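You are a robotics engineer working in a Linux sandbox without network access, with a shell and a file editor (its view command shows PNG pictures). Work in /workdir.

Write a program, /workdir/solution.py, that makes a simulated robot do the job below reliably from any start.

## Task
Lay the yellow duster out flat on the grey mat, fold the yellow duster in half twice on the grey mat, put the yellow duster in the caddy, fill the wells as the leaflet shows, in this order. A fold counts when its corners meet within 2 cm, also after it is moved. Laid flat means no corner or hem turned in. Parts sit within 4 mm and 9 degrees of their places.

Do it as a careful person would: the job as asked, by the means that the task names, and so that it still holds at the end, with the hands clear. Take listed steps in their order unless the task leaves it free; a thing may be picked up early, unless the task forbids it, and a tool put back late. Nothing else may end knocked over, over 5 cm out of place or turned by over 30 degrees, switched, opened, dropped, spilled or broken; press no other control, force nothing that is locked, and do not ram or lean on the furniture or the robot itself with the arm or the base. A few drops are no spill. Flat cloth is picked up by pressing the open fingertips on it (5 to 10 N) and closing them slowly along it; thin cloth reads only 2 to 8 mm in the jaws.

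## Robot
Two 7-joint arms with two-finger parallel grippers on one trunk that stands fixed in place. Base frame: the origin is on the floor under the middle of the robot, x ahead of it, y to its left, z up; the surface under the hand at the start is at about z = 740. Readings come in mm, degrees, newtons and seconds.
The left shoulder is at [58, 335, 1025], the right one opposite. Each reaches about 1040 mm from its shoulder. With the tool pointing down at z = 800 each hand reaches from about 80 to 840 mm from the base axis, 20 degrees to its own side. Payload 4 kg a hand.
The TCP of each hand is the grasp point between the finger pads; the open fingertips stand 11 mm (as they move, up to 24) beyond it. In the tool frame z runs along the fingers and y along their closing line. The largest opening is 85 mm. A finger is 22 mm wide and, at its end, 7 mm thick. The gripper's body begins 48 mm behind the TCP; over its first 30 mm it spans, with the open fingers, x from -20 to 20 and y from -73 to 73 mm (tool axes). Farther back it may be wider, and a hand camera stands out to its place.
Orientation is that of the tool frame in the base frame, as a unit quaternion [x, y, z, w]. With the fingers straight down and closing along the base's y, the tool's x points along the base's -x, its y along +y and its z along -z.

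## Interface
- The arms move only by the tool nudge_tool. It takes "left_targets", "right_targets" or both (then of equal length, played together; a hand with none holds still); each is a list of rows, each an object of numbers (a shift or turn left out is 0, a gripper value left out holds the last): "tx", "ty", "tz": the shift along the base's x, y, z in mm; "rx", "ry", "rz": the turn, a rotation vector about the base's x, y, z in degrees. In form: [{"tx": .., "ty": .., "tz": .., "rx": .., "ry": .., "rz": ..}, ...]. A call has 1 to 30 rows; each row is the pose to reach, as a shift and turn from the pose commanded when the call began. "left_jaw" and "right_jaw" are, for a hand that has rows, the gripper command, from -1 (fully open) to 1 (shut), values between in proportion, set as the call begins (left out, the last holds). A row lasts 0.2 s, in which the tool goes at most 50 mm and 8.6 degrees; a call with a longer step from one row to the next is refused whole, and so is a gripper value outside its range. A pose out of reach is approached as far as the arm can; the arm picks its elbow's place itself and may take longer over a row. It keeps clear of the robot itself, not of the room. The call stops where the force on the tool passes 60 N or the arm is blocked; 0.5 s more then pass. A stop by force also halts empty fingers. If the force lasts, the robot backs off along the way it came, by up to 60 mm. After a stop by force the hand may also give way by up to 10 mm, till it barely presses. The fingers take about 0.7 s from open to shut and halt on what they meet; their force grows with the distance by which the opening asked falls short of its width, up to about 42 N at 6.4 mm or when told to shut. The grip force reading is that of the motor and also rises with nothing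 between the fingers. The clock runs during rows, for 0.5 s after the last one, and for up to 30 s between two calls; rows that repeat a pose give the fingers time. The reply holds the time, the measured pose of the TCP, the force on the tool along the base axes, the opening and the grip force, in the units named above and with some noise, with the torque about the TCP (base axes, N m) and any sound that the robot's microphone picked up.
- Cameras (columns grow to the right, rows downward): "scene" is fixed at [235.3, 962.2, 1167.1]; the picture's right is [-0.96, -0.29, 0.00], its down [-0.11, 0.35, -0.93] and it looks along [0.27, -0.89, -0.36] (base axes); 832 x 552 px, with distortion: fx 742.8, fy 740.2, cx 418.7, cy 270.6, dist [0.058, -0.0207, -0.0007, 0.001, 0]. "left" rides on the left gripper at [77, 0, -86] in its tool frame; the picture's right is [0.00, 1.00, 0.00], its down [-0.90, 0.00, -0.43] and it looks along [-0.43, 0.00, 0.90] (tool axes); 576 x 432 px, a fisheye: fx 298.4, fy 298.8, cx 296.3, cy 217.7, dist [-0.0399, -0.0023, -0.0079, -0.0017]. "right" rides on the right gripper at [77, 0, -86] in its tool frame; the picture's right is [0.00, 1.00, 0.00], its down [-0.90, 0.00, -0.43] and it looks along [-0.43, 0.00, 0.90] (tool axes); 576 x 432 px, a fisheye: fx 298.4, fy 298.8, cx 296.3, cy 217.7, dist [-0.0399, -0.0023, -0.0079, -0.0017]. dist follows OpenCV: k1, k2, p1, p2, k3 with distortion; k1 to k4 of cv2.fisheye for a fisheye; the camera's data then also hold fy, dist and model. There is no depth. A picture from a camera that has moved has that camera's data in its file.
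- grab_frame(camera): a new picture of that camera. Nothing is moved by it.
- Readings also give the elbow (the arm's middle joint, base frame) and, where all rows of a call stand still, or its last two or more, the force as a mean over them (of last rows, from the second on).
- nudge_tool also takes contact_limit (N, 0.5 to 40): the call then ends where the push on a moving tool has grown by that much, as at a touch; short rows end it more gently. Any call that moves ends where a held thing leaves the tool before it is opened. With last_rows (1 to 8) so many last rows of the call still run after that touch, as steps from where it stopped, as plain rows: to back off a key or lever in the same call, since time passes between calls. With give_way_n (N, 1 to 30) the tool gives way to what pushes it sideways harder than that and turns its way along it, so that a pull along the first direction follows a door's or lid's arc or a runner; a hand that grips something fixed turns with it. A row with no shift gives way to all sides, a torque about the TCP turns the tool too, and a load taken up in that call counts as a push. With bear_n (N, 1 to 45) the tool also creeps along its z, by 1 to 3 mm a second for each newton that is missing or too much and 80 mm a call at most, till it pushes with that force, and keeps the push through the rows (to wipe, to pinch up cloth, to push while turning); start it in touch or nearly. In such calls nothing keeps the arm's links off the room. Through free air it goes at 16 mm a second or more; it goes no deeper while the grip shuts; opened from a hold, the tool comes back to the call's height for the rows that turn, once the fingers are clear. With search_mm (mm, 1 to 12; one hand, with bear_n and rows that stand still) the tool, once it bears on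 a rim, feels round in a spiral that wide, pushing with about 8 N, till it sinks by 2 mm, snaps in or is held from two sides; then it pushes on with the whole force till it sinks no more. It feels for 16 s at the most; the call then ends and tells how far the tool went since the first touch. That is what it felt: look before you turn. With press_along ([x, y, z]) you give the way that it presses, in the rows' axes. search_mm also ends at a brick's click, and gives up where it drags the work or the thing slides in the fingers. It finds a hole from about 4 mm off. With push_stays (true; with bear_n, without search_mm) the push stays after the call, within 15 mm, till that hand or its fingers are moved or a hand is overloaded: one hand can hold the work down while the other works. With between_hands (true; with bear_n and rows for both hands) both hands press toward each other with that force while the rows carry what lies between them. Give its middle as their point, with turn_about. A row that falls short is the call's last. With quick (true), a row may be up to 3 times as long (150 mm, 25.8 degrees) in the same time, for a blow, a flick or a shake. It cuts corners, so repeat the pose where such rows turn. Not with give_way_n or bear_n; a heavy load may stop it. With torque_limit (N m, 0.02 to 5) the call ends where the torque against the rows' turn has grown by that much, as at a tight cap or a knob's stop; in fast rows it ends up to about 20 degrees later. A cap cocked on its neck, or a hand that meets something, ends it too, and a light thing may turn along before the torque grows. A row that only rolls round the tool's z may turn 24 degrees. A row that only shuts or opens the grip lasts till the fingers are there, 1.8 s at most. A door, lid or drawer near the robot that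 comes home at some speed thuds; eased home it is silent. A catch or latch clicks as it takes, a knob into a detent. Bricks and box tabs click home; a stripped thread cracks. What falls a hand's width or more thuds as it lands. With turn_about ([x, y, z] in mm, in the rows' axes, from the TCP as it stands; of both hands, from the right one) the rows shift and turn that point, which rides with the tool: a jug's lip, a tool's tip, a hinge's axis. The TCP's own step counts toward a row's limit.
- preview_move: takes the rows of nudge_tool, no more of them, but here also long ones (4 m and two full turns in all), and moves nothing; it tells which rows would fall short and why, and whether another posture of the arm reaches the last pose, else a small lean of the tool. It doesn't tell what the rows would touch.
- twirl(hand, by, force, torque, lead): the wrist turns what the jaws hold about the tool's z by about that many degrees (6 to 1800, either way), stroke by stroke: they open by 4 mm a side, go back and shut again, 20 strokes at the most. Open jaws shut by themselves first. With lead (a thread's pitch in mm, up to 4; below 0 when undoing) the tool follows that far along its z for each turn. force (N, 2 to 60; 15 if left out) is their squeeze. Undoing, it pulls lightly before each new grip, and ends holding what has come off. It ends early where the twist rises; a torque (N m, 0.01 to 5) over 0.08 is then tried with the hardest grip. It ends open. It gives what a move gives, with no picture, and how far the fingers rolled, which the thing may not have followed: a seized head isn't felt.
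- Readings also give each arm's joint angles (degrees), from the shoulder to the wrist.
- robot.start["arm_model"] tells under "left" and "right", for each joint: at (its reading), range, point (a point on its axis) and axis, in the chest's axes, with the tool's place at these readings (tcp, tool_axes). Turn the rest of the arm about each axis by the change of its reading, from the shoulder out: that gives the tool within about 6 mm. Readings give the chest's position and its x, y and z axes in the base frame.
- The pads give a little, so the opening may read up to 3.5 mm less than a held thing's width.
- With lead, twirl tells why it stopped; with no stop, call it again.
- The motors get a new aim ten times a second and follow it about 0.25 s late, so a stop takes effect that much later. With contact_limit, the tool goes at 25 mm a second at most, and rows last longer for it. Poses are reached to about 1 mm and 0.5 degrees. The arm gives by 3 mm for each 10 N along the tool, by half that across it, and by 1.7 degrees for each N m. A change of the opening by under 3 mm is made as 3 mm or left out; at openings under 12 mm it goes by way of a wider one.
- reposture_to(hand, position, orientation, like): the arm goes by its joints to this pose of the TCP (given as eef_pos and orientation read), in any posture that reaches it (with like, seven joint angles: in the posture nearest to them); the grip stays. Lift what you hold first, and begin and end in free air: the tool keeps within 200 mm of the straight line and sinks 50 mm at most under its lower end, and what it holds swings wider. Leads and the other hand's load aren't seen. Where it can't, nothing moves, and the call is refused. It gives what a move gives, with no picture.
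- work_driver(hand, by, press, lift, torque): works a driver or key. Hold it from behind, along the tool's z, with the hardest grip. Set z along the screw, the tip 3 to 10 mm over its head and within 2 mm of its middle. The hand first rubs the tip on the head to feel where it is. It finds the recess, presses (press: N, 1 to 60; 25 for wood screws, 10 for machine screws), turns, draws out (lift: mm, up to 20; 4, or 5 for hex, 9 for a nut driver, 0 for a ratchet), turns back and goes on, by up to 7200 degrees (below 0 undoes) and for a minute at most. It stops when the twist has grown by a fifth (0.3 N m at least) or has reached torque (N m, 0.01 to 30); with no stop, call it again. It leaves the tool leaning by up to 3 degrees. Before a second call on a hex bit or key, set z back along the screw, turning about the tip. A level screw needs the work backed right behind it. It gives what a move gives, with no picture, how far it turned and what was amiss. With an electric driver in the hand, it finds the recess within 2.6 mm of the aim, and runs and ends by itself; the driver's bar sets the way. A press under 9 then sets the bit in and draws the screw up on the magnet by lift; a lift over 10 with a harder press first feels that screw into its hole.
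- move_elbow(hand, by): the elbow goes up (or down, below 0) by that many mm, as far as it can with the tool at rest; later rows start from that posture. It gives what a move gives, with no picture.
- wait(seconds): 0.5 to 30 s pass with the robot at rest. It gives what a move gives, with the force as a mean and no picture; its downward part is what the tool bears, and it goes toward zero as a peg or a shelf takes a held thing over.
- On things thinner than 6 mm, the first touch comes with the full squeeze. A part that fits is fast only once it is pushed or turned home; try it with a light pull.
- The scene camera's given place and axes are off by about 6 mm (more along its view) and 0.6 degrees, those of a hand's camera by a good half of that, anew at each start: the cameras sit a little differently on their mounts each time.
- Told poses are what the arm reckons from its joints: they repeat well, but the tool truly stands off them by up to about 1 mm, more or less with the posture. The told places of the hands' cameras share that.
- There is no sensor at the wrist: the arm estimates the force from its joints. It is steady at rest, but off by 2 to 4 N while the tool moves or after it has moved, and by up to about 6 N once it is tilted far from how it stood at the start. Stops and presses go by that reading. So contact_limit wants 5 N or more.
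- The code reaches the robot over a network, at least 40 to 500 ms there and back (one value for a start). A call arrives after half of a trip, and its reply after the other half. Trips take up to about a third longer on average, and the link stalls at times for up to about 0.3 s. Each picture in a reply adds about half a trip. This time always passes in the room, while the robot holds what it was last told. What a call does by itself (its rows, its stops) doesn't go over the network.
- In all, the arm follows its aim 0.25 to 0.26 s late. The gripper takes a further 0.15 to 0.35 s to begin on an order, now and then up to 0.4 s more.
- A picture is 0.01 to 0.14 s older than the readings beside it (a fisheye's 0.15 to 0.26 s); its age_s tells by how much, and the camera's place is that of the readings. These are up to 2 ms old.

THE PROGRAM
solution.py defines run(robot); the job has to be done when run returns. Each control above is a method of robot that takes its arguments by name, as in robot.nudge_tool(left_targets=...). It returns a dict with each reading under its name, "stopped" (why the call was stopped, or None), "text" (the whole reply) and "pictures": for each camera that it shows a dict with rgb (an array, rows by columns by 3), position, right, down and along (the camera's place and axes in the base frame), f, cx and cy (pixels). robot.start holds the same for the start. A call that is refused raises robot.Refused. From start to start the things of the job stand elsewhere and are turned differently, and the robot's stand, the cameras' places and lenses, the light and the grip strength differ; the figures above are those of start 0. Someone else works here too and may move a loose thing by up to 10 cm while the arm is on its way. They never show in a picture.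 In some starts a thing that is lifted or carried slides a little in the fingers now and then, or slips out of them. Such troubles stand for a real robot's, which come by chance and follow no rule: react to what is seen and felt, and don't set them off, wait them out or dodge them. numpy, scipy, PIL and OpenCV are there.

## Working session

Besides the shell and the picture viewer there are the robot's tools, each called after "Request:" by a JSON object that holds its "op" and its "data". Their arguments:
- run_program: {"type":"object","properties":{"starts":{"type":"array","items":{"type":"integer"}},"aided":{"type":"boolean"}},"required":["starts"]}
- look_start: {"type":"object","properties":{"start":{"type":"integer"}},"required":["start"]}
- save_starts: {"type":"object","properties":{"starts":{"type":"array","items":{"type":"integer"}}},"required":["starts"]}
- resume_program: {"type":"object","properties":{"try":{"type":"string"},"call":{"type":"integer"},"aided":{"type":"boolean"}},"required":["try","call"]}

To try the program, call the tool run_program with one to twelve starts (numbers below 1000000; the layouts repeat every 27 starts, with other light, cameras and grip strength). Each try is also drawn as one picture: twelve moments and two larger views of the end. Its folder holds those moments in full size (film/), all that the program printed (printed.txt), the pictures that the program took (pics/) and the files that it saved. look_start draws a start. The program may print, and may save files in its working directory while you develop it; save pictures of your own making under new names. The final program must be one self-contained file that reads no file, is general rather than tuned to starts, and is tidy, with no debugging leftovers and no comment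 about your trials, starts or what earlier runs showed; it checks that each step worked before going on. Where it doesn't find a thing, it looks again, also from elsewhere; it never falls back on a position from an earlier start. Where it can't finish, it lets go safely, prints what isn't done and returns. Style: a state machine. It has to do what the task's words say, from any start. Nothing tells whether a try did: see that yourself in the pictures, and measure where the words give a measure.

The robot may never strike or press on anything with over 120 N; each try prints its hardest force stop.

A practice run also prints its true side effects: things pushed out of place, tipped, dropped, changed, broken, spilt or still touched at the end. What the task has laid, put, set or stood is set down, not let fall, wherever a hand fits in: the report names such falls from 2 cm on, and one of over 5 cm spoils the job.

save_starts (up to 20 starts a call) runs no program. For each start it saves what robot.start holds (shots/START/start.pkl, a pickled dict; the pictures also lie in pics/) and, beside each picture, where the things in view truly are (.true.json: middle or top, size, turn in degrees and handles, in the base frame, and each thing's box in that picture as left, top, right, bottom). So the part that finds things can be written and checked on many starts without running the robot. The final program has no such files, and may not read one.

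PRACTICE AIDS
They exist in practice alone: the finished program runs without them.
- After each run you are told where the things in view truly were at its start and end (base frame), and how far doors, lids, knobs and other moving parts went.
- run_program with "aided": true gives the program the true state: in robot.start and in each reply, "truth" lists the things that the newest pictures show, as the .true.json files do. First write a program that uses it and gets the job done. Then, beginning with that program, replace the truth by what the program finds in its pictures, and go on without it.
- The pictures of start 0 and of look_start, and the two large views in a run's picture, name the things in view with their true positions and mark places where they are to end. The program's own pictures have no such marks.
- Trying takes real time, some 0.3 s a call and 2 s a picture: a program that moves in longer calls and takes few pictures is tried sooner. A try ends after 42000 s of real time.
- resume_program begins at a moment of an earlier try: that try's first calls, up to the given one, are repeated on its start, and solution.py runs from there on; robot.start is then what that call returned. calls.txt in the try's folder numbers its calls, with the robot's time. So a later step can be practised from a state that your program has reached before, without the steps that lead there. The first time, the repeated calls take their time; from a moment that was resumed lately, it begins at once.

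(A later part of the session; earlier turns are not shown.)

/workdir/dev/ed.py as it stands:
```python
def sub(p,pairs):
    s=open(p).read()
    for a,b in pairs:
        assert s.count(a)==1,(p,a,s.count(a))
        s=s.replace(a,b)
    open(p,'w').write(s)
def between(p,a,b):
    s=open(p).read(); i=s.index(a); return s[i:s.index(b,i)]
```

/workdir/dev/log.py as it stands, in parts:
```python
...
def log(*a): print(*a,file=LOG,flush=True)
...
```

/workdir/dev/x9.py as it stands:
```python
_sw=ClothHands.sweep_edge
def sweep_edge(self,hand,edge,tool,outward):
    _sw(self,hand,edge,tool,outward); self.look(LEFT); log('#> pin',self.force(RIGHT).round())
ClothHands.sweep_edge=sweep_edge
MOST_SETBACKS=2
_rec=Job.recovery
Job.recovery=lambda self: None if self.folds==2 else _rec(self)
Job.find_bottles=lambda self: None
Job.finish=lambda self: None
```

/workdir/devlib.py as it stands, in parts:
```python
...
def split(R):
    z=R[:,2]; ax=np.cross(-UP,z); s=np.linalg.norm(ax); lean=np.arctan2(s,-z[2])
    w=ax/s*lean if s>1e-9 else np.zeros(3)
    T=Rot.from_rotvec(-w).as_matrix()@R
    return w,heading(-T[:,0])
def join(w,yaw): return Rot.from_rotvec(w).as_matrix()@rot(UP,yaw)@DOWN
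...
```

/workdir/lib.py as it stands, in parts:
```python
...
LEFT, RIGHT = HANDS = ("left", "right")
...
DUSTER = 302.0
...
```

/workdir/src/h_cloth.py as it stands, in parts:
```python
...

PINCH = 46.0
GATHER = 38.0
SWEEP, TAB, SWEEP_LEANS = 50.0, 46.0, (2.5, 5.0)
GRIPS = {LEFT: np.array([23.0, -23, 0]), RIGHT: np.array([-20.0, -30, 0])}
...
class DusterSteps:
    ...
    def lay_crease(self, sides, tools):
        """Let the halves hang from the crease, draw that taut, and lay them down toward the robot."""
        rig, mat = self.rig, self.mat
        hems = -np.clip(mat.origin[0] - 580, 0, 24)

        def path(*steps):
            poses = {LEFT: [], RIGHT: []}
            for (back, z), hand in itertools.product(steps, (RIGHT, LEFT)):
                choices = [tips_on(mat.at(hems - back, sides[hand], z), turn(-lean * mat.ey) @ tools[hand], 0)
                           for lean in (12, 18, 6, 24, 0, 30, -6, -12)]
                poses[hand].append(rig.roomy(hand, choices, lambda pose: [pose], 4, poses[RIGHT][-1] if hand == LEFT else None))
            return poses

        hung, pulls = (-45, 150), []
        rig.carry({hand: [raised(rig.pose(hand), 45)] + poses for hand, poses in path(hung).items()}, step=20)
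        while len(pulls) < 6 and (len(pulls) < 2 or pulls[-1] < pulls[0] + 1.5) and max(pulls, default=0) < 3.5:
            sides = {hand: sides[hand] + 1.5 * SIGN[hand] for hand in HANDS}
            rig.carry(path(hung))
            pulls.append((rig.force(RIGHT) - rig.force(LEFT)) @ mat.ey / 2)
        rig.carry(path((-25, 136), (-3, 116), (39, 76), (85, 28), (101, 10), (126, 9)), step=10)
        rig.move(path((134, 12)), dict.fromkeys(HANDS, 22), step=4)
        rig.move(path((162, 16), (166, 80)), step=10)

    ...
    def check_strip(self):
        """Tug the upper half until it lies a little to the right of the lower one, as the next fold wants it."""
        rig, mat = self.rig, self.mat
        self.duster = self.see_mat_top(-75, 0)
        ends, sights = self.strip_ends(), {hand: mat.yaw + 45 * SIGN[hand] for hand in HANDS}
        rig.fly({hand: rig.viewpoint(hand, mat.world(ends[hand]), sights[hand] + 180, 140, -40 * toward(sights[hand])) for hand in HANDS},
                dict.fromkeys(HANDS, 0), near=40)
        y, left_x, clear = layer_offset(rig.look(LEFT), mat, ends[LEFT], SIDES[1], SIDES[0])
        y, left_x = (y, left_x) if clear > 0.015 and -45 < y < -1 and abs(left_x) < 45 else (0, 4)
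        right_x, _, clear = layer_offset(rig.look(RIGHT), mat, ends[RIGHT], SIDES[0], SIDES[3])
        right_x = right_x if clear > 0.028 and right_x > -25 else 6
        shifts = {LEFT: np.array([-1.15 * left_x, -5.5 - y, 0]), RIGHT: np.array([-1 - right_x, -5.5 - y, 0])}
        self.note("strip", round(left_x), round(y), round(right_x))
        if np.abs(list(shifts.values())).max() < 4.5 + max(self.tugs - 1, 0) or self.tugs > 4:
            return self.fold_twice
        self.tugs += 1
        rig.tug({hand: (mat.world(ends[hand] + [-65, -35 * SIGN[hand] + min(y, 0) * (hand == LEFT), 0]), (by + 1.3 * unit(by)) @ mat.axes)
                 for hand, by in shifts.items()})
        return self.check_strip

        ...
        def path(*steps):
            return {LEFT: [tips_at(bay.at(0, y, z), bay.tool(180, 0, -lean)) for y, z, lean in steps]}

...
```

```bash
cd /workdir; python - <<'E'
import glob,re,numpy as np
for d in sorted(sum([glob.glob(f'runs/{r}_*') for r in ('107','114','115')],[])):
    L=open(d+'/log.txt').read()
    def arr(l): return np.array(eval(re.search(r'(\[\[.*\]\]) top',l)[1]),float)
    try:
        a=arr(L[L.rindex('## fold_once'):].split('\n')[0])
        S=[s for s in L[L.rindex('## fold_once'):].split('\n## ') if s.startswith('check_strip')]
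        B=[arr([l for l in s.split('\n') if ' look ' in l][0]) for s in S]
    except Exception as e: print(d,e); continue
    n=np.linalg.norm
    print(d[5:8],d[-3:],'flat up %d lo %d'%(n(a[1]-a[0]),n(a[2]-a[3])),'|',' ; '.join('up %d lo %d'%(n(b[1]-b[0]),n(b[2]-b[3])) for b in B),'|',B[0][:,:2].astype(int).tolist())
E
```

```text
107 411 flat up 299 lo 301 | up 300 lo 297 ; up 298 lo 297 ; up 298 lo 297 ; up 299 lo 297 | [[-8, -168], [2, 132], [4, 156], [18, -141]]
107 412 flat up 300 lo 302 | up 301 lo 292 ; up 301 lo 293 | [[7, -161], [7, 140], [2, 144], [2, -148]]
107 413 flat up 302 lo 300 | up 302 lo 289 ; up 301 lo 290 | [[-17, -163], [-17, 139], [-20, 143], [-22, -146]]
107 414 flat up 300 lo 300 | up 301 lo 292 ; up 300 lo 292 | [[-2, -164], [-3, 137], [-8, 143], [-5, -149]]
107 415 flat up 301 lo 301 | up 301 lo 293 ; up 299 lo 294 | [[5, -159], [7, 142], [-3, 150], [2, -143]]
107 416 flat up 301 lo 301 | up 301 lo 298 ; up 300 lo 298 | [[-6, -153], [-8, 148], [-18, 154], [-14, -144]]
107 417 flat up 298 lo 296 | up 301 lo 287 ; up 300 lo 288 ; up 301 lo 288 ; up 299 lo 284 | [[6, -149], [-1, 152], [3, 148], [3, -139]]
107 418 flat up 302 lo 302 | up 301 lo 292 | [[-6, -159], [-3, 142], [-8, 144], [-9, -148]]
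107 423 flat up 299 lo 300 | up 300 lo 297 ; up 300 lo 297 | [[8, -154], [3, 146], [-1, 153], [2, -144]]
107 428 flat up 301 lo 292 | up 301 lo 292 ; up 301 lo 292 | [[-1, -160], [-1, 141], [0, 143], [-8, -149]]
107 433 flat up 300 lo 301 | up 300 lo 298 ; up 299 lo 299 | [[7, -162], [1, 138], [-14, 157], [3, -141]]
107 435 flat up 300 lo 301 | up 301 lo 301 ; up 299 lo 301 ; up 299 lo 302 ; up 42 lo 166 ; up 42 lo 166 ; up 42 lo 166 ; up 42 lo 166 ; up 42 lo 166 | [[0, -168], [-1, 133], [-21, 153], [-9, -148]]
114 401 flat up 300 lo 300 | up 301 lo 295 ; up 301 lo 294 | [[4, -163], [6, 138], [-1, 146], [1, -149]]
114 408 flat up 302 lo 301 | up 301 lo 293 ; up 301 lo 293 | [[5, -157], [5, 144], [2, 147], [1, -146]]
114 411 flat up 302 lo 301 | up 302 lo 299 ; up 301 lo 299 ; up 301 lo 299 | [[6, -161], [1, 141], [-6, 151], [0, -148]]
114 412 flat up 298 lo 302 | up 300 lo 297 ; up 301 lo 297 | [[7, -154], [5, 146], [4, 147], [-1, -150]]
114 413 flat up 300 lo 300 | up 300 lo 293 ; up 300 lo 293 | [[-18, -154], [-17, 146], [-21, 147], [-24, -146]]
114 414 flat up 300 lo 301 | up 300 lo 294 ; up 299 lo 294 | [[-3, -165], [-1, 135], [-6, 145], [-8, -149]]
114 415 flat up 300 lo 301 | up 300 lo 296 ; up 300 lo 296 | [[8, -155], [5, 145], [0, 151], [1, -145]]
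114 416 flat up 302 lo 299 | up 300 lo 293 ; up 301 lo 293 | [[-11, -167], [-8, 133], [-15, 142], [-14, -151]]
114 418 flat up 300 lo 300 | up 299 lo 300 ; up 299 lo 300 | [[-7, -158], [-7, 141], [-34, 160], [-12, -140]]
114 423 flat up 299 lo 301 | up 300 lo 296 ; up 300 lo 296 | [[6, -167], [5, 133], [0, 146], [3, -150]]
114 433 flat up 300 lo 301 | up 302 lo 295 ; up 301 lo 296 ; up 300 lo 296 | [[6, -165], [6, 137], [2, 143], [-2, -152]]
114 435 flat up 300 lo 301 | up 300 lo 285 ; up 299 lo 285 | [[7, -152], [2, 148], [2, 143], [-1, -142]]
115 401 flat up 302 lo 299 | up 302 lo 291 | [[5, -160], [5, 142], [3, 146], [2, -145]]
115 414 flat up 298 lo 301 | up 299 lo 299 ; up 298 lo 299 | [[-2, -164], [-7, 135], [-18, 150], [-5, -149]]
115 418 flat up 301 lo 301 | up 301 lo 297 ; up 301 lo 298 | [[-9, -155], [-8, 146], [-21, 153], [-11, -144]]
115 423 flat up 298 lo 302 | up 299 lo 293 ; up 299 lo 293 | [[4, -156], [4, 143], [1, 149], [-1, -144]]
115 432 flat up 300 lo 300 | up 301 lo 290 ; up 301 lo 291 | [[6, -159], [10, 142], [7, 142], [2, -148]]
115 438 flat up 299 lo 301 | up 299 lo 294 ; up 299 lo 295 | [[6, -155], [3, 144], [3, 149], [-1, -145]]
115 443 flat up 302 lo 299 | up 302 lo 296 ; up 301 lo 296 | [[-10, -165], [-10, 137], [-15, 145], [-22, -151]]
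115 446 flat up 298 lo 300 | up 299 lo 298 | [[-22, -157], [-23, 142], [-46, 160], [-21, -137]]
115 449 flat up 302 lo 298 | up 300 lo 287 ; up 301 lo 286 | [[7, -156], [7, 144], [7, 144], [1, -143]]
115 453 flat up 298 lo 301 | up 299 lo 299 ; up 299 lo 299 ; up 298 lo 299 | [[-10, -166], [-5, 133], [-8, 145], [-17, -154]]
115 454 flat up 298 lo 299 | up 299 lo 289 | [[-11, -158], [-10, 141], [-13, 147], [-12, -142]]
115 458 flat up 298 lo 301 | up 299 lo 294 ; up 298 lo 293 | [[4, -163], [7, 136], [4, 145], [2, -149]]
```

```bash
cd /workdir; cat dev/var.py; head -c 1500 dev/x7.py; echo; cat dev/resume.py dev/t4.py; head -1 runs/115_start449/log.txt
```

```text
SEQ=K%2; Y_HEM=-2; Y_SPINE=(-2,-5)[K//2%2] if SEQ else -2
log('## var',SEQ,Y_HEM,Y_SPINE)
Job.find_bottles=lambda self: None
OPEN2=(38,46)[K%2]; ARC,DROP=((82,18),(104,30))[K//2%2]; INX=(66,76,90)[K//4]; LEAN=15; OPEN3=44; STOP=1
log('## var',OPEN2,ARC,DROP,INX)
def check_strip(self):
    hem,left,right=self.see_strip(); mat,rig=self.mat,self.rig
    for rnd in range(3):
        rig.fly({LEFT:slanted(self,LEFT,[hem,left,2],45),RIGHT:slanted(self,RIGHT,[hem,right,2],-45)},{LEFT:0,RIGHT:0})
        rig.look(LEFT); rig.look(RIGHT)
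        c=TC(self); want={LEFT:-level(c[1]-c[2]),RIGHT:-level(c[0]-c[3])-[6,0,0]}
        dy=(want[LEFT][1]+want[RIGHT][1])/2-7.5
        self.note('want',want[LEFT].round(),want[RIGHT].round())
        if rnd==2 or abs(dy)<3.5 and max(abs(want[LEFT][0]),abs(want[RIGHT][0]))<4.5: break
        by={h:np.array([want[h][0],dy,0]) for h in HANDS}
        rig.tug({h:(mat.at(hem-65,y,3),(by[h]+1.3*unit(by[h]))@mat.axes) for h,y in ((LEFT,c[1][1]-35),(RIGHT,c[0][1]+35))})
    return self.fold_twice
def check_packet(self):
    self.duster=patch=self.see_mat_top(-75,-60); rig=self.rig; mat=self.mat
    self.note("packet",np.round(patch.size),round(patch.yaw))
    corner=patch.corner(-45); self.park(LEFT)
    def peek():
        for angle in (-45,-90,0):
            rig.fly({RIGHT:slanted(self,RIGHT,corner+[-10,10,2],angle)},{RIGHT:0},TABLE_Z+70); rig.look(RIGHT)
    pose=tips_on(mat.world(corner+[-14,14,7]),mat.tool(225),0)
    rig.fly({RIGHT:raised(pose,30)},{RIGHT:0},TABLE_Z+70); rig.go({RIGHT:raised(pose,2)},step=8); rig.press([RIGHT]); rig.rise([RIGHT],30)
    log('## patted',rel
# resume harness: FROM = run number; then(job) gives the first state
def run(robot):
    global JOB
    n=int(os.getcwd().split('start')[-1]); s=pickle.load(open(f'/workdir/runs/{FROM}_start{n}/state.pkl','rb'))
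    spy=Spy(robot); first=pickle.load(open('/workdir/shots/0/start.pkl','rb'))
    spy.start={'arm_model':first['arm_model'],'chest position':first['chest position'],**robot.start,'pictures':first['pictures']}
    JOB=job=Job(spy); job.mat=Frame(*s['mat'])
    for h,(mount,gains) in s['cameras'].items(): job.rig.cameras[h].mount,job.rig.cameras[h].gains=mount,gains
    if 'left_eef_pos' not in robot.start: job.rig.call('wait',seconds=0.5)
    job.survey=lambda: then(job)
    job.run(); log('## end',job.rig.robot.n,rel())
FROM='114'
MOST_SETBACKS=0
def then(job):
    job.flat=True; job.folds=1
    job.duster=job.see_mat_top(-75,0)
    job.stow=lambda: (job.see_packet(),log('## stow',rel()),None)[2]
    return job.fold_twice
/workdir/runs/115_start449
```

```bash
cd /workdir; python - <<'E'
exec(open('dev/ed.py').read())
sub('src/h_cloth.py',[
("        hung, pulls = (-45, 150), []\n","        hung, pulls = (-45 - DRAG, HANG), []\n"),
("path((-25, 136), (-3, 116), (39, 76), (85, 28), (101, 10), (126, 9)), step=10)","path((-25 - DRAG, 136), (-3 - DRAG, 116), (39 - DRAG, 76), (85 - DRAG, 28), (101 - DRAG, 10), (126, 9)), step=10)"),
("PINCH = 46.0\n","PINCH = 46.0\nDRAG, HANG = 40, 150\n"),
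("""        y, left_x = (y, left_x) if clear > 0.015 and -45 < y < -1 and abs(left_x) < 45 else (0, 4)
""","""        fits = abs(ends[LEFT][1] - ends[RIGHT][1] + y - DUSTER + 7) < 12
        y, left_x = (y, left_x) if clear > 0.015 and fits and y < -1 and abs(left_x) < 45 else (0, 4)
"""),
])
E
cat > dev/v1.py <<'E'
K=int(os.getcwd().split('start')[-1])//27%3
DRAG,HANG=((40,150),(40,178),(75,150))[K]
log('## var',DRAG,HANG)
E
python build.py dev/log.py dev/x9.py dev/v1.py; python -c "exec(open('dev/_smoke.py').read())" | tail -3
python -c "
print([l+27*k for l in (17,3,22,0) for k in (18,19,20)])"
```

```text
25 check_stowed!the duster does not lie folded in the caddy
Not done: lay the duster flat; put it in the caddy; put the silver paint in its well; put the gold paint in its well; put the black paint in its well; put the glue in its well; put the red dauber in its well; put the blue dauber in its well; put the green dauber in its well; put the orange dauber in its well
26 check_stowed!the duster does not lie folded in the caddy
[503, 530, 557, 489, 516, 543, 508, 535, 562, 486, 513, 540]
```

Request:
{"op": "run_program", "data": {"starts": [503,530,557,489,516,543,508,535,562,486,513,540], "aided": true}}

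```text
start 503: the program ran to its end; ended at 382 s after 177 calls; force stops 0; side effects: none; picture: runs/116_start503/film.png
truly, at the start (base frame, mm): yellow duster middle [662.0, -500.0, 741.0], its own corners [[869.0, -579.0, 741.0], [741.0, -304.0, 742.0], [465.0, -428.0, 741.0], [604.0, -600.0, 746.0]], 100% lying open; grey mat top [495.0, -170.0, 744.0], turned -88.0 degrees; caddy top [431.0, 170.0, 746.0], turned -90.0 degrees; caddy middle [480.0, 170.0, 755.0], turned -90.0 degrees; silver paint bottle middle [516.0, 360.0, 783.0], turned -82.0 degrees; gold paint bottle middle [576.0, 432.0, 783.0], turned -82.0 degrees; black paint bottle middle [488.0, 415.0, 783.0], turned 65.0 degrees; white glue bottle middle [672.0, 373.0, 757.0], turned -59.0 degrees; red paint dauber middle [415.0, 364.0, 776.0], turned -47.0 degrees; blue paint dauber middle [368.0, 405.0, 776.0], turned -82.0 degrees; green paint dauber middle [338.0, 359.0, 776.0], turned -118.0 degrees; orange paint dauber middle [382.0, 318.0, 776.0], turned -78.0 degrees; bottle board middle [477.0, 387.0, 743.0], turned -82.0 degrees; grey mat middle [495.0, -170.0, 742.0], turned -88.0 degrees; caddy leaflet middle [803.0, 181.0, 873.0], turned -88.0 degrees
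truly, at the end (base frame, mm): yellow duster middle [428.0, 175.0, 750.0], its own corners [[499.0, 94.0, 747.0], [499.0, 101.0, 749.0], [493.0, 105.0, 760.0], [493.0, 106.0, 747.0]], 26% lying open; grey mat top [496.0, -171.0, 744.0], turned -88.0 degrees; caddy top [431.0, 170.0, 746.0], turned -90.0 degrees; caddy middle [480.0, 170.0, 755.0], turned -90.0 degrees; silver paint bottle middle [516.0, 360.0, 783.0], turned -82.0 degrees; gold paint bottle middle [576.0, 432.0, 783.0], turned -82.0 degrees; black paint bottle middle [488.0, 415.0, 783.0], turned 65.0 degrees; white glue bottle middle [672.0, 373.0, 757.0], turned -59.0 degrees; red paint dauber middle [415.0, 364.0, 776.0], turned -47.0 degrees; blue paint dauber middle [368.0, 405.0, 776.0], turned -82.0 degrees; green paint dauber middle [338.0, 359.0, 776.0], turned -118.0 degrees; orange paint dauber middle [382.0, 318.0, 776.0], turned -78.0 degrees; bottle board middle [477.0, 387.0, 743.0], turned -82.0 degrees; caddy leaflet middle [803.0, 181.0, 873.0], turned -88.0 degrees; grey mat middle [496.0, -171.0, 742.0], turned -88.0 degrees

start 530: the program ran to its end; ended at 340 s after 183 calls; force stops 0; side effects: none; picture: runs/116_start530/film.png
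truly, at the start (base frame, mm): yellow duster middle [662.0, -500.0, 741.0], its own corners [[869.0, -579.0, 741.0], [741.0, -304.0, 742.0], [465.0, -428.0, 741.0], [604.0, -600.0, 746.0]], 100% lying open; grey mat top [495.0, -170.0, 744.0], turned -88.0 degrees; caddy top [431.0, 170.0, 746.0], turned -90.0 degrees; caddy middle [480.0, 170.0, 755.0], turned -90.0 degrees; silver paint bottle middle [516.0, 360.0, 783.0], turned -82.0 degrees; gold paint bottle middle [576.0, 432.0, 783.0], turned -82.0 degrees; black paint bottle middle [488.0, 415.0, 783.0], turned 65.0 degrees; white glue bottle middle [672.0, 373.0, 757.0], turned -59.0 degrees; red paint dauber middle [415.0, 364.0, 776.0], turned -47.0 degrees; blue paint dauber middle [368.0, 405.0, 776.0], turned -82.0 degrees; green paint dauber middle [338.0, 359.0, 776.0], turned -118.0 degrees; orange paint dauber middle [382.0, 318.0, 776.0], turned -78.0 degrees; grey mat middle [495.0, -170.0, 742.0], turned -88.0 degrees; bottle board middle [477.0, 387.0, 743.0], turned -82.0 degrees; caddy leaflet middle [803.0, 181.0, 873.0], turned -88.0 degrees
truly, at the end (base frame, mm): yellow duster middle [427.0, 177.0, 750.0], its own corners [[497.0, 100.0, 748.0], [497.0, 105.0, 749.0], [498.0, 108.0, 757.0], [492.0, 106.0, 747.0]], 26% lying open; grey mat top [496.0, -170.0, 744.0], turned -88.0 degrees; caddy top [431.0, 170.0, 746.0], turned -90.0 degrees; caddy middle [480.0, 170.0, 755.0], turned -90.0 degrees; silver paint bottle middle [516.0, 360.0, 783.0], turned -82.0 degrees; gold paint bottle middle [576.0, 432.0, 783.0], turned -82.0 degrees; black paint bottle middle [488.0, 415.0, 783.0], turned 65.0 degrees; white glue bottle middle [672.0, 373.0, 757.0], turned -59.0 degrees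; red paint dauber middle [415.0, 364.0, 776.0], turned -47.0 degrees; blue paint dauber middle [368.0, 405.0, 776.0], turned -82.0 degrees; green paint dauber middle [338.0, 359.0, 776.0], turned -118.0 degrees; orange paint dauber middle [382.0, 318.0, 776.0], turned -78.0 degrees; bottle board middle [477.0, 387.0, 743.0], turned -82.0 degrees; caddy leaflet middle [803.0, 181.0, 873.0], turned -88.0 degrees; grey mat middle [496.0, -170.0, 742.0], turned -88.0 degrees

start 557: the program ran to its end; ended at 341 s after 176 calls; force stops 0; side effects: none; picture: runs/116_start557/film.png
truly, at the start (base frame, mm): yellow duster middle [662.0, -500.0, 741.0], its own corners [[869.0, -579.0, 741.0], [741.0, -304.0, 742.0], [464.0, -428.0, 741.0], [603.0, -600.0, 746.0]], 100% lying open; grey mat top [495.0, -171.0, 744.0], turned -88.0 degrees; caddy top [431.0, 170.0, 746.0], turned -90.0 degrees; caddy middle [480.0, 170.0, 755.0], turned -90.0 degrees; silver paint bottle middle [516.0, 360.0, 783.0], turned -82.0 degrees; gold paint bottle middle [577.0, 432.0, 783.0], turned -82.0 degrees; black paint bottle middle [488.0, 414.0, 783.0], turned 65.0 degrees; white glue bottle middle [672.0, 373.0, 757.0], turned -59.0 degrees; red paint dauber middle [415.0, 364.0, 776.0], turned -47.0 degrees; blue paint dauber middle [369.0, 404.0, 776.0], turned -82.0 degrees; green paint dauber middle [338.0, 359.0, 776.0], turned -118.0 degrees; orange paint dauber middle [382.0, 317.0, 776.0], turned -78.0 degrees; grey mat middle [495.0, -171.0, 742.0], turned -88.0 degrees; bottle board middle [477.0, 387.0, 743.0], turned -82.0 degrees; caddy leaflet middle [803.0, 181.0, 873.0], turned -88.0 degrees
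truly, at the end (base frame, mm): yellow duster middle [429.0, 173.0, 749.0], its own corners [[497.0, 93.0, 748.0], [502.0, 103.0, 748.0], [501.0, 107.0, 758.0], [494.0, 102.0, 747.0]], 27% lying open; grey mat top [496.0, -171.0, 744.0], turned -88.0 degrees; caddy top [431.0, 170.0, 746.0], turned -90.0 degrees; caddy middle [480.0, 170.0, 755.0], turned -90.0 degrees; silver paint bottle middle [516.0, 360.0, 783.0], turned -82.0 degrees; gold paint bottle middle [577.0, 432.0, 783.0], turned -82.0 degrees; black paint bottle middle [488.0, 414.0, 783.0], turned 65.0 degrees; white glue bottle middle [672.0, 373.0, 757.0], turned -59.0 degrees; red paint dauber middle [415.0, 364.0, 776.0], turned -47.0 degrees; blue paint dauber middle [369.0, 404.0, 776.0], turned -82.0 degrees; green paint dauber middle [338.0, 359.0, 776.0], turned -118.0 degrees; orange paint dauber middle [382.0, 317.0, 776.0], turned -78.0 degrees; bottle board middle [477.0, 387.0, 743.0], turned -82.0 degrees; caddy leaflet middle [803.0, 181.0, 873.0], turned -88.0 degrees; grey mat middle [496.0, -171.0, 742.0], turned -88.0 degrees

start 489: the program ran to its end; ended at 342 s after 178 calls; force stops 0; side effects: none; picture: runs/116_start489/film.png
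truly, at the start (base frame, mm): yellow duster middle [668.0, -355.0, 741.0], its own corners [[882.0, -410.0, 741.0], [727.0, -151.0, 742.0], [464.0, -300.0, 741.0], [616.0, -549.0, 727.0]], 100% lying open; grey mat top [488.0, -52.0, 744.0], turned -92.0 degrees; caddy top [438.0, 261.0, 746.0], turned -87.0 degrees; caddy middle [487.0, 264.0, 755.0], turned -87.0 degrees; silver paint bottle middle [381.0, 506.0, 783.0], turned -108.0 degrees; gold paint bottle middle [594.0, 572.0, 755.0], turned 179.0 degrees; black paint bottle middle [663.0, 438.0, 755.0], turned 93.0 degrees; white glue bottle middle [572.0, 455.0, 792.0], turned -84.0 degrees; red paint dauber middle [291.0, 506.0, 751.0], turned -89.0 degrees; blue paint dauber middle [506.0, 497.0, 776.0], turned -174.0 degrees; green paint dauber middle [305.0, 419.0, 751.0], turned 90.0 degrees; orange paint dauber middle [529.0, 586.0, 751.0], turned 178.0 degrees; bottle board middle [480.0, 470.0, 743.0], turned -90.0 degrees; grey mat middle [488.0, -52.0, 742.0], turned -92.0 degrees; caddy leaflet middle [822.0, 271.0, 873.0], turned -100.0 degrees
truly, at the end (base frame, mm): yellow duster middle [436.0, 269.0, 749.0], its own corners [[511.0, 190.0, 747.0], [508.0, 197.0, 748.0], [506.0, 203.0, 755.0], [507.0, 203.0, 747.0]], 27% lying open; grey mat top [488.0, -52.0, 744.0], turned -92.0 degrees; caddy top [438.0, 261.0, 746.0], turned -87.0 degrees; caddy middle [487.0, 264.0, 755.0], turned -87.0 degrees; silver paint bottle middle [381.0, 506.0, 783.0], turned -108.0 degrees; gold paint bottle middle [594.0, 572.0, 755.0], turned 179.0 degrees; black paint bottle middle [663.0, 438.0, 755.0], turned 93.0 degrees; white glue bottle middle [572.0, 455.0, 792.0], turned -84.0 degrees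; red paint dauber middle [291.0, 506.0, 751.0], turned -89.0 degrees; blue paint dauber middle [506.0, 497.0, 776.0], turned -174.0 degrees; green paint dauber middle [305.0, 419.0, 751.0], turned 90.0 degrees; orange paint dauber middle [529.0, 586.0, 751.0], turned 178.0 degrees; bottle board middle [480.0, 470.0, 743.0], turned -90.0 degrees; caddy leaflet middle [822.0, 271.0, 873.0], turned -100.0 degrees; grey mat middle [488.0, -52.0, 742.0], turned -92.0 degrees

start 516: the program ran to its end; ended at 366 s after 193 calls; force stops 0; side effects: none; picture: runs/116_start516/film.png
truly, at the start (base frame, mm): yellow duster middle [668.0, -354.0, 741.0], its own corners [[882.0, -410.0, 741.0], [727.0, -150.0, 742.0], [465.0, -300.0, 741.0], [616.0, -549.0, 727.0]], 100% lying open; grey mat top [488.0, -52.0, 744.0], turned -92.0 degrees; caddy top [438.0, 261.0, 746.0], turned -87.0 degrees; caddy middle [487.0, 264.0, 755.0], turned -87.0 degrees; silver paint bottle middle [381.0, 506.0, 783.0], turned -108.0 degrees; gold paint bottle middle [593.0, 572.0, 755.0], turned 179.0 degrees; black paint bottle middle [662.0, 438.0, 755.0], turned 93.0 degrees; white glue bottle middle [572.0, 455.0, 792.0], turned -84.0 degrees; red paint dauber middle [290.0, 506.0, 751.0], turned -89.0 degrees; blue paint dauber middle [506.0, 497.0, 776.0], turned -174.0 degrees; green paint dauber middle [305.0, 419.0, 751.0], turned 90.0 degrees; orange paint dauber middle [528.0, 586.0, 751.0], turned 178.0 degrees; grey mat middle [488.0, -52.0, 742.0], turned -92.0 degrees; bottle board middle [480.0, 470.0, 743.0], turned -90.0 degrees; caddy leaflet middle [822.0, 271.0, 873.0], turned -100.0 degrees
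truly, at the end (base frame, mm): yellow duster middle [439.0, 268.0, 750.0], its own corners [[515.0, 192.0, 748.0], [513.0, 202.0, 749.0], [509.0, 201.0, 755.0], [507.0, 195.0, 747.0]], 26% lying open; grey mat top [489.0, -52.0, 744.0], turned -92.0 degrees; caddy top [438.0, 261.0, 746.0], turned -87.0 degrees; caddy middle [487.0, 264.0, 755.0], turned -87.0 degrees; silver paint bottle middle [381.0, 506.0, 783.0], turned -108.0 degrees; gold paint bottle middle [593.0, 572.0, 755.0], turned 179.0 degrees; black paint bottle middle [662.0, 438.0, 755.0], turned 93.0 degrees; white glue bottle middle [572.0, 455.0, 792.0], turned -84.0 degrees; red paint dauber middle [290.0, 506.0, 751.0], turned -89.0 degrees; blue paint dauber middle [506.0, 497.0, 776.0], turned -174.0 degrees; green paint dauber middle [305.0, 419.0, 751.0], turned 90.0 degrees; orange paint dauber middle [528.0, 586.0, 751.0], turned 178.0 degrees; bottle board middle [480.0, 470.0, 743.0], turned -90.0 degrees; caddy leaflet middle [822.0, 271.0, 873.0], turned -100.0 degrees; grey mat middle [489.0, -52.0, 742.0], turned -92.0 degrees

start 543: the program ran to its end; ended at 352 s after 177 calls; force stops 0; side effects: none; picture: runs/116_start543/film.png
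truly, at the start (base frame, mm): yellow duster middle [668.0, -355.0, 741.0], its own corners [[882.0, -410.0, 741.0], [727.0, -151.0, 742.0], [464.0, -300.0, 741.0], [616.0, -549.0, 727.0]], 100% lying open; grey mat top [488.0, -52.0, 744.0], turned -92.0 degrees; caddy top [438.0, 261.0, 746.0], turned -87.0 degrees; caddy middle [487.0, 264.0, 755.0], turned -87.0 degrees; silver paint bottle middle [381.0, 506.0, 783.0], turned -108.0 degrees; gold paint bottle middle [594.0, 572.0, 755.0], turned 179.0 degrees; black paint bottle middle [663.0, 438.0, 755.0], turned 93.0 degrees; white glue bottle middle [572.0, 455.0, 792.0], turned -84.0 degrees; red paint dauber middle [291.0, 506.0, 751.0], turned -89.0 degrees; blue paint dauber middle [506.0, 497.0, 776.0], turned -174.0 degrees; green paint dauber middle [305.0, 419.0, 751.0], turned 90.0 degrees; orange paint dauber middle [529.0, 586.0, 751.0], turned 178.0 degrees; bottle board middle [480.0, 470.0, 743.0], turned -90.0 degrees; grey mat middle [488.0, -52.0, 742.0], turned -92.0 degrees; caddy leaflet middle [822.0, 271.0, 873.0], turned -100.0 degrees
truly, at the end (base frame, mm): yellow duster middle [436.0, 270.0, 749.0], its own corners [[509.0, 192.0, 747.0], [509.0, 198.0, 748.0], [509.0, 205.0, 758.0], [504.0, 200.0, 747.0]], 27% lying open; grey mat top [489.0, -52.0, 744.0], turned -92.0 degrees; caddy top [438.0, 261.0, 746.0], turned -87.0 degrees; caddy middle [487.0, 264.0, 755.0], turned -87.0 degrees; silver paint bottle middle [381.0, 506.0, 783.0], turned -108.0 degrees; gold paint bottle middle [594.0, 572.0, 755.0], turned 179.0 degrees; black paint bottle middle [663.0, 438.0, 755.0], turned 93.0 degrees; white glue bottle middle [572.0, 455.0, 792.0], turned -84.0 degrees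; red paint dauber middle [291.0, 506.0, 751.0], turned -89.0 degrees; blue paint dauber middle [506.0, 497.0, 776.0], turned -174.0 degrees; green paint dauber middle [305.0, 419.0, 751.0], turned 90.0 degrees; orange paint dauber middle [529.0, 586.0, 751.0], turned 178.0 degrees; bottle board middle [480.0, 470.0, 743.0], turned -90.0 degrees; caddy leaflet middle [822.0, 271.0, 873.0], turned -100.0 degrees; grey mat middle [489.0, -52.0, 742.0], turned -92.0 degrees

start 508: the program ran to its end; ended at 354 s after 183 calls; force stops 0; side effects: none; picture: runs/116_start508/film.png
truly, at the start (base frame, mm): yellow duster middle [771.0, -455.0, 740.0], its own corners [[966.0, -560.0, 741.0], [877.0, -271.0, 742.0], [585.0, -356.0, 741.0], [685.0, -599.0, 763.0]], 100% lying open; grey mat top [595.0, -124.0, 744.0], turned -86.0 degrees; caddy top [528.0, 214.0, 746.0], turned -88.0 degrees; caddy middle [577.0, 216.0, 755.0], turned -88.0 degrees; silver paint bottle middle [631.0, 457.0, 783.0], turned 150.0 degrees; gold paint bottle middle [711.0, 434.0, 783.0], turned -167.0 degrees; black paint bottle middle [493.0, 527.0, 755.0], turned 178.0 degrees; white glue bottle middle [606.0, 376.0, 792.0], turned 28.0 degrees; red paint dauber middle [496.0, 361.0, 776.0], turned 30.0 degrees; blue paint dauber middle [699.0, 525.0, 751.0], turned 178.0 degrees; green paint dauber middle [453.0, 441.0, 776.0], turned 150.0 degrees; orange paint dauber middle [720.0, 377.0, 776.0], turned -115.0 degrees; grey mat middle [595.0, -124.0, 742.0], turned -86.0 degrees; bottle board middle [587.0, 419.0, 743.0], turned -88.0 degrees; caddy leaflet middle [917.0, 267.0, 873.0], turned -95.0 degrees
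truly, at the end (base frame, mm): yellow duster middle [528.0, 217.0, 749.0], its own corners [[601.0, 137.0, 747.0], [594.0, 141.0, 748.0], [596.0, 149.0, 757.0], [594.0, 148.0, 747.0]], 27% lying open; grey mat top [595.0, -124.0, 744.0], turned -86.0 degrees; caddy top [528.0, 214.0, 746.0], turned -88.0 degrees; caddy middle [577.0, 216.0, 755.0], turned -88.0 degrees; silver paint bottle middle [631.0, 457.0, 783.0], turned 150.0 degrees; gold paint bottle middle [711.0, 434.0, 783.0], turned -167.0 degrees; black paint bottle middle [493.0, 527.0, 755.0], turned 178.0 degrees; white glue bottle middle [606.0, 376.0, 792.0], turned 28.0 degrees; red paint dauber middle [496.0, 361.0, 776.0], turned 30.0 degrees; blue paint dauber middle [699.0, 525.0, 751.0], turned 178.0 degrees; green paint dauber middle [453.0, 441.0, 776.0], turned 150.0 degrees; orange paint dauber middle [720.0, 377.0, 776.0], turned -115.0 degrees; bottle board middle [587.0, 419.0, 743.0], turned -88.0 degrees; caddy leaflet middle [917.0, 267.0, 873.0], turned -95.0 degrees; grey mat middle [595.0, -124.0, 742.0], turned -86.0 degrees

start 535: the program ran to its end; ended at 347 s after 184 calls; force stops 0; side effects: none; picture: runs/116_start535/film.png
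truly, at the start (base frame, mm): yellow duster middle [771.0, -455.0, 740.0], its own corners [[966.0, -560.0, 741.0], [877.0, -271.0, 742.0], [585.0, -356.0, 741.0], [685.0, -599.0, 763.0]], 100% lying open; grey mat top [595.0, -124.0, 744.0], turned -86.0 degrees; caddy top [528.0, 214.0, 746.0], turned -88.0 degrees; caddy middle [577.0, 216.0, 755.0], turned -88.0 degrees; silver paint bottle middle [631.0, 457.0, 783.0], turned 150.0 degrees; gold paint bottle middle [711.0, 434.0, 783.0], turned -167.0 degrees; black paint bottle middle [493.0, 527.0, 755.0], turned 178.0 degrees; white glue bottle middle [606.0, 376.0, 792.0], turned 28.0 degrees; red paint dauber middle [496.0, 361.0, 776.0], turned 30.0 degrees; blue paint dauber middle [699.0, 525.0, 751.0], turned 178.0 degrees; green paint dauber middle [453.0, 441.0, 776.0], turned 150.0 degrees; orange paint dauber middle [720.0, 377.0, 776.0], turned -115.0 degrees; grey mat middle [595.0, -124.0, 742.0], turned -86.0 degrees; bottle board middle [587.0, 419.0, 743.0], turned -88.0 degrees
truly, at the end (base frame, mm): yellow duster middle [524.0, 218.0, 749.0], its own corners [[598.0, 142.0, 747.0], [597.0, 149.0, 749.0], [598.0, 153.0, 757.0], [593.0, 151.0, 747.0]], 26% lying open; grey mat top [595.0, -124.0, 744.0], turned -86.0 degrees; caddy top [528.0, 214.0, 746.0], turned -88.0 degrees; caddy middle [577.0, 216.0, 755.0], turned -88.0 degrees; silver paint bottle middle [631.0, 457.0, 783.0], turned 150.0 degrees; gold paint bottle middle [711.0, 434.0, 783.0], turned -167.0 degrees; black paint bottle middle [493.0, 527.0, 755.0], turned 178.0 degrees; white glue bottle middle [606.0, 376.0, 792.0], turned 28.0 degrees; red paint dauber middle [496.0, 361.0, 776.0], turned 30.0 degrees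; blue paint dauber middle [699.0, 525.0, 751.0], turned 178.0 degrees; green paint dauber middle [453.0, 441.0, 776.0], turned 150.0 degrees; orange paint dauber middle [720.0, 377.0, 776.0], turned -115.0 degrees; bottle board middle [587.0, 419.0, 743.0], turned -88.0 degrees; caddy leaflet middle [917.0, 267.0, 873.0], turned -95.0 degrees; grey mat middle [595.0, -124.0, 742.0], turned -86.0 degrees

start 562: the program ran to its end; ended at 361 s after 173 calls; force stops 0; side effects: none; picture: runs/116_start562/film.png
truly, at the start (base frame, mm): yellow duster middle [771.0, -455.0, 740.0], its own corners [[966.0, -560.0, 741.0], [877.0, -271.0, 742.0], [585.0, -356.0, 741.0], [685.0, -599.0, 763.0]], 100% lying open; grey mat top [595.0, -124.0, 744.0], turned -86.0 degrees; caddy top [528.0, 214.0, 746.0], turned -88.0 degrees; caddy middle [577.0, 216.0, 755.0], turned -88.0 degrees; silver paint bottle middle [631.0, 457.0, 783.0], turned 150.0 degrees; gold paint bottle middle [711.0, 435.0, 783.0], turned -167.0 degrees; black paint bottle middle [493.0, 527.0, 755.0], turned 178.0 degrees; white glue bottle middle [606.0, 376.0, 792.0], turned 28.0 degrees; red paint dauber middle [495.0, 362.0, 776.0], turned 30.0 degrees; blue paint dauber middle [698.0, 525.0, 751.0], turned 178.0 degrees; green paint dauber middle [453.0, 441.0, 776.0], turned 150.0 degrees; orange paint dauber middle [720.0, 377.0, 776.0], turned -115.0 degrees; grey mat middle [595.0, -124.0, 742.0], turned -86.0 degrees; bottle board middle [587.0, 419.0, 743.0], turned -88.0 degrees
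truly, at the end (base frame, mm): yellow duster middle [522.0, 219.0, 749.0], its own corners [[595.0, 141.0, 748.0], [591.0, 147.0, 751.0], [590.0, 150.0, 760.0], [591.0, 150.0, 747.0]], 26% lying open; grey mat top [595.0, -124.0, 744.0], turned -86.0 degrees; caddy top [528.0, 214.0, 746.0], turned -88.0 degrees; caddy middle [577.0, 216.0, 755.0], turned -88.0 degrees; silver paint bottle middle [631.0, 457.0, 783.0], turned 150.0 degrees; gold paint bottle middle [711.0, 435.0, 783.0], turned -167.0 degrees; black paint bottle middle [493.0, 527.0, 755.0], turned 178.0 degrees; white glue bottle middle [606.0, 376.0, 792.0], turned 28.0 degrees; red paint dauber middle [495.0, 362.0, 776.0], turned 30.0 degrees; blue paint dauber middle [698.0, 525.0, 751.0], turned 178.0 degrees; green paint dauber middle [453.0, 441.0, 776.0], turned 150.0 degrees; orange paint dauber middle [720.0, 377.0, 776.0], turned -115.0 degrees; bottle board middle [587.0, 419.0, 743.0], turned -88.0 degrees; caddy leaflet middle [917.0, 268.0, 873.0], turned -95.0 degrees; grey mat middle [595.0, -124.0, 742.0], turned -86.0 degrees

start 486: the program ran to its end; ended at 364 s after 198 calls; force stops 0; side effects: none; picture: runs/116_start486/film.png
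truly, at the start (base frame, mm): yellow duster middle [739.0, -464.0, 741.0], its own corners [[927.0, -582.0, 741.0], [858.0, -287.0, 742.0], [562.0, -350.0, 744.0], [630.0, -644.0, 738.0]], 100% lying open; grey mat top [545.0, -169.0, 744.0], turned -91.0 degrees; caddy top [466.0, 158.0, 746.0], turned -89.0 degrees; caddy middle [515.0, 159.0, 755.0], turned -89.0 degrees; silver paint bottle middle [384.0, 324.0, 783.0], turned 54.0 degrees; gold paint bottle middle [563.0, 388.0, 783.0], turned -92.0 degrees; black paint bottle middle [565.0, 322.0, 783.0], turned 179.0 degrees; white glue bottle middle [426.0, 380.0, 792.0], turned -155.0 degrees; red paint dauber middle [505.0, 299.0, 776.0], turned -138.0 degrees; blue paint dauber middle [513.0, 457.0, 751.0], turned 176.0 degrees; green paint dauber middle [411.0, 445.0, 770.0], turned -172.0 degrees; orange paint dauber middle [483.0, 378.0, 776.0], turned -108.0 degrees; grey mat middle [545.0, -169.0, 742.0], turned -91.0 degrees; bottle board middle [523.0, 361.0, 743.0], turned -93.0 degrees
truly, at the end (base frame, mm): yellow duster middle [462.0, 163.0, 749.0], its own corners [[533.0, 81.0, 747.0], [528.0, 85.0, 749.0], [528.0, 93.0, 759.0], [527.0, 90.0, 747.0]], 27% lying open; grey mat top [545.0, -169.0, 744.0], turned -91.0 degrees; caddy top [466.0, 158.0, 746.0], turned -89.0 degrees; caddy middle [515.0, 159.0, 755.0], turned -89.0 degrees; silver paint bottle middle [384.0, 324.0, 783.0], turned 54.0 degrees; gold paint bottle middle [563.0, 388.0, 783.0], turned -92.0 degrees; black paint bottle middle [565.0, 322.0, 783.0], turned 179.0 degrees; white glue bottle middle [426.0, 380.0, 792.0], turned -155.0 degrees; red paint dauber middle [505.0, 299.0, 776.0], turned -138.0 degrees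; blue paint dauber middle [513.0, 457.0, 751.0], turned 176.0 degrees; green paint dauber middle [411.0, 445.0, 770.0], turned -172.0 degrees; orange paint dauber middle [483.0, 378.0, 776.0], turned -108.0 degrees; bottle board middle [523.0, 361.0, 743.0], turned -93.0 degrees; grey mat middle [545.0, -169.0, 742.0], turned -91.0 degrees; caddy leaflet middle [871.0, 126.0, 873.0], turned -99.0 degrees

start 513: the program ran to its end; ended at 354 s after 195 calls; force stops 0; side effects: none; picture: runs/116_start513/film.png
truly, at the start (base frame, mm): yellow duster middle [739.0, -464.0, 741.0], its own corners [[927.0, -582.0, 741.0], [858.0, -287.0, 742.0], [561.0, -350.0, 744.0], [630.0, -644.0, 738.0]], 100% lying open; grey mat top [545.0, -170.0, 744.0], turned -91.0 degrees; caddy top [466.0, 158.0, 746.0], turned -89.0 degrees; caddy middle [515.0, 158.0, 755.0], turned -89.0 degrees; silver paint bottle middle [384.0, 324.0, 783.0], turned 54.0 degrees; gold paint bottle middle [563.0, 388.0, 783.0], turned -92.0 degrees; black paint bottle middle [565.0, 322.0, 783.0], turned 179.0 degrees; white glue bottle middle [426.0, 380.0, 792.0], turned -155.0 degrees; red paint dauber middle [505.0, 299.0, 776.0], turned -138.0 degrees; blue paint dauber middle [513.0, 457.0, 751.0], turned 176.0 degrees; green paint dauber middle [411.0, 445.0, 770.0], turned -172.0 degrees; orange paint dauber middle [483.0, 378.0, 776.0], turned -108.0 degrees; bottle board middle [523.0, 361.0, 743.0], turned -93.0 degrees; grey mat middle [545.0, -170.0, 742.0], turned -91.0 degrees; caddy leaflet middle [871.0, 126.0, 873.0], turned -99.0 degrees
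truly, at the end (base frame, mm): yellow duster middle [465.0, 163.0, 749.0], its own corners [[537.0, 82.0, 747.0], [528.0, 87.0, 749.0], [530.0, 93.0, 758.0], [534.0, 91.0, 747.0]], 27% lying open; grey mat top [545.0, -170.0, 744.0], turned -91.0 degrees; caddy top [466.0, 158.0, 746.0], turned -89.0 degrees; caddy middle [515.0, 159.0, 755.0], turned -89.0 degrees; silver paint bottle middle [384.0, 324.0, 783.0], turned 54.0 degrees; gold paint bottle middle [563.0, 388.0, 783.0], turned -92.0 degrees; black paint bottle middle [565.0, 322.0, 783.0], turned 179.0 degrees; white glue bottle middle [426.0, 380.0, 792.0], turned -155.0 degrees; red paint dauber middle [505.0, 299.0, 776.0], turned -138.0 degrees; blue paint dauber middle [513.0, 457.0, 751.0], turned 176.0 degrees; green paint dauber middle [411.0, 445.0, 770.0], turned -172.0 degrees; orange paint dauber middle [483.0, 378.0, 776.0], turned -108.0 degrees; bottle board middle [523.0, 361.0, 743.0], turned -93.0 degrees; grey mat middle [545.0, -170.0, 742.0], turned -91.0 degrees; caddy leaflet middle [871.0, 126.0, 873.0], turned -99.0 degrees

start 540: the program ran to its end; ended at 444 s after 202 calls; force stops 0; side effects: none; picture: runs/116_start540/film.png
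truly, at the start (base frame, mm): yellow duster middle [739.0, -464.0, 741.0], its own corners [[927.0, -582.0, 741.0], [858.0, -287.0, 742.0], [562.0, -350.0, 744.0], [630.0, -644.0, 738.0]], 100% lying open; grey mat top [545.0, -169.0, 744.0], turned -91.0 degrees; caddy top [466.0, 158.0, 746.0], turned -89.0 degrees; caddy middle [515.0, 159.0, 755.0], turned -89.0 degrees; silver paint bottle middle [384.0, 324.0, 783.0], turned 54.0 degrees; gold paint bottle middle [563.0, 388.0, 783.0], turned -92.0 degrees; black paint bottle middle [565.0, 322.0, 783.0], turned 179.0 degrees; white glue bottle middle [426.0, 380.0, 792.0], turned -155.0 degrees; red paint dauber middle [505.0, 299.0, 776.0], turned -138.0 degrees; blue paint dauber middle [513.0, 457.0, 751.0], turned 176.0 degrees; green paint dauber middle [411.0, 445.0, 770.0], turned -172.0 degrees; orange paint dauber middle [483.0, 378.0, 776.0], turned -108.0 degrees; grey mat middle [545.0, -169.0, 742.0], turned -91.0 degrees; bottle board middle [523.0, 361.0, 743.0], turned -93.0 degrees
truly, at the end (base frame, mm): yellow duster middle [463.0, 167.0, 750.0], its own corners [[531.0, 87.0, 747.0], [532.0, 93.0, 748.0], [529.0, 95.0, 759.0], [529.0, 95.0, 747.0]], 26% lying open; grey mat top [545.0, -169.0, 744.0], turned -91.0 degrees; caddy top [466.0, 158.0, 746.0], turned -89.0 degrees; caddy middle [515.0, 159.0, 755.0], turned -89.0 degrees; silver paint bottle middle [384.0, 324.0, 783.0], turned 54.0 degrees; gold paint bottle middle [563.0, 388.0, 783.0], turned -92.0 degrees; black paint bottle middle [565.0, 322.0, 783.0], turned 179.0 degrees; white glue bottle middle [426.0, 380.0, 792.0], turned -155.0 degrees; red paint dauber middle [505.0, 299.0, 776.0], turned -138.0 degrees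; blue paint dauber middle [513.0, 457.0, 751.0], turned 176.0 degrees; green paint dauber middle [411.0, 445.0, 770.0], turned -172.0 degrees; orange paint dauber middle [483.0, 378.0, 776.0], turned -108.0 degrees; bottle board middle [523.0, 361.0, 743.0], turned -93.0 degrees; grey mat middle [545.0, -169.0, 742.0], turned -91.0 degrees; caddy leaflet middle [871.0, 126.0, 873.0], turned -99.0 degrees
```

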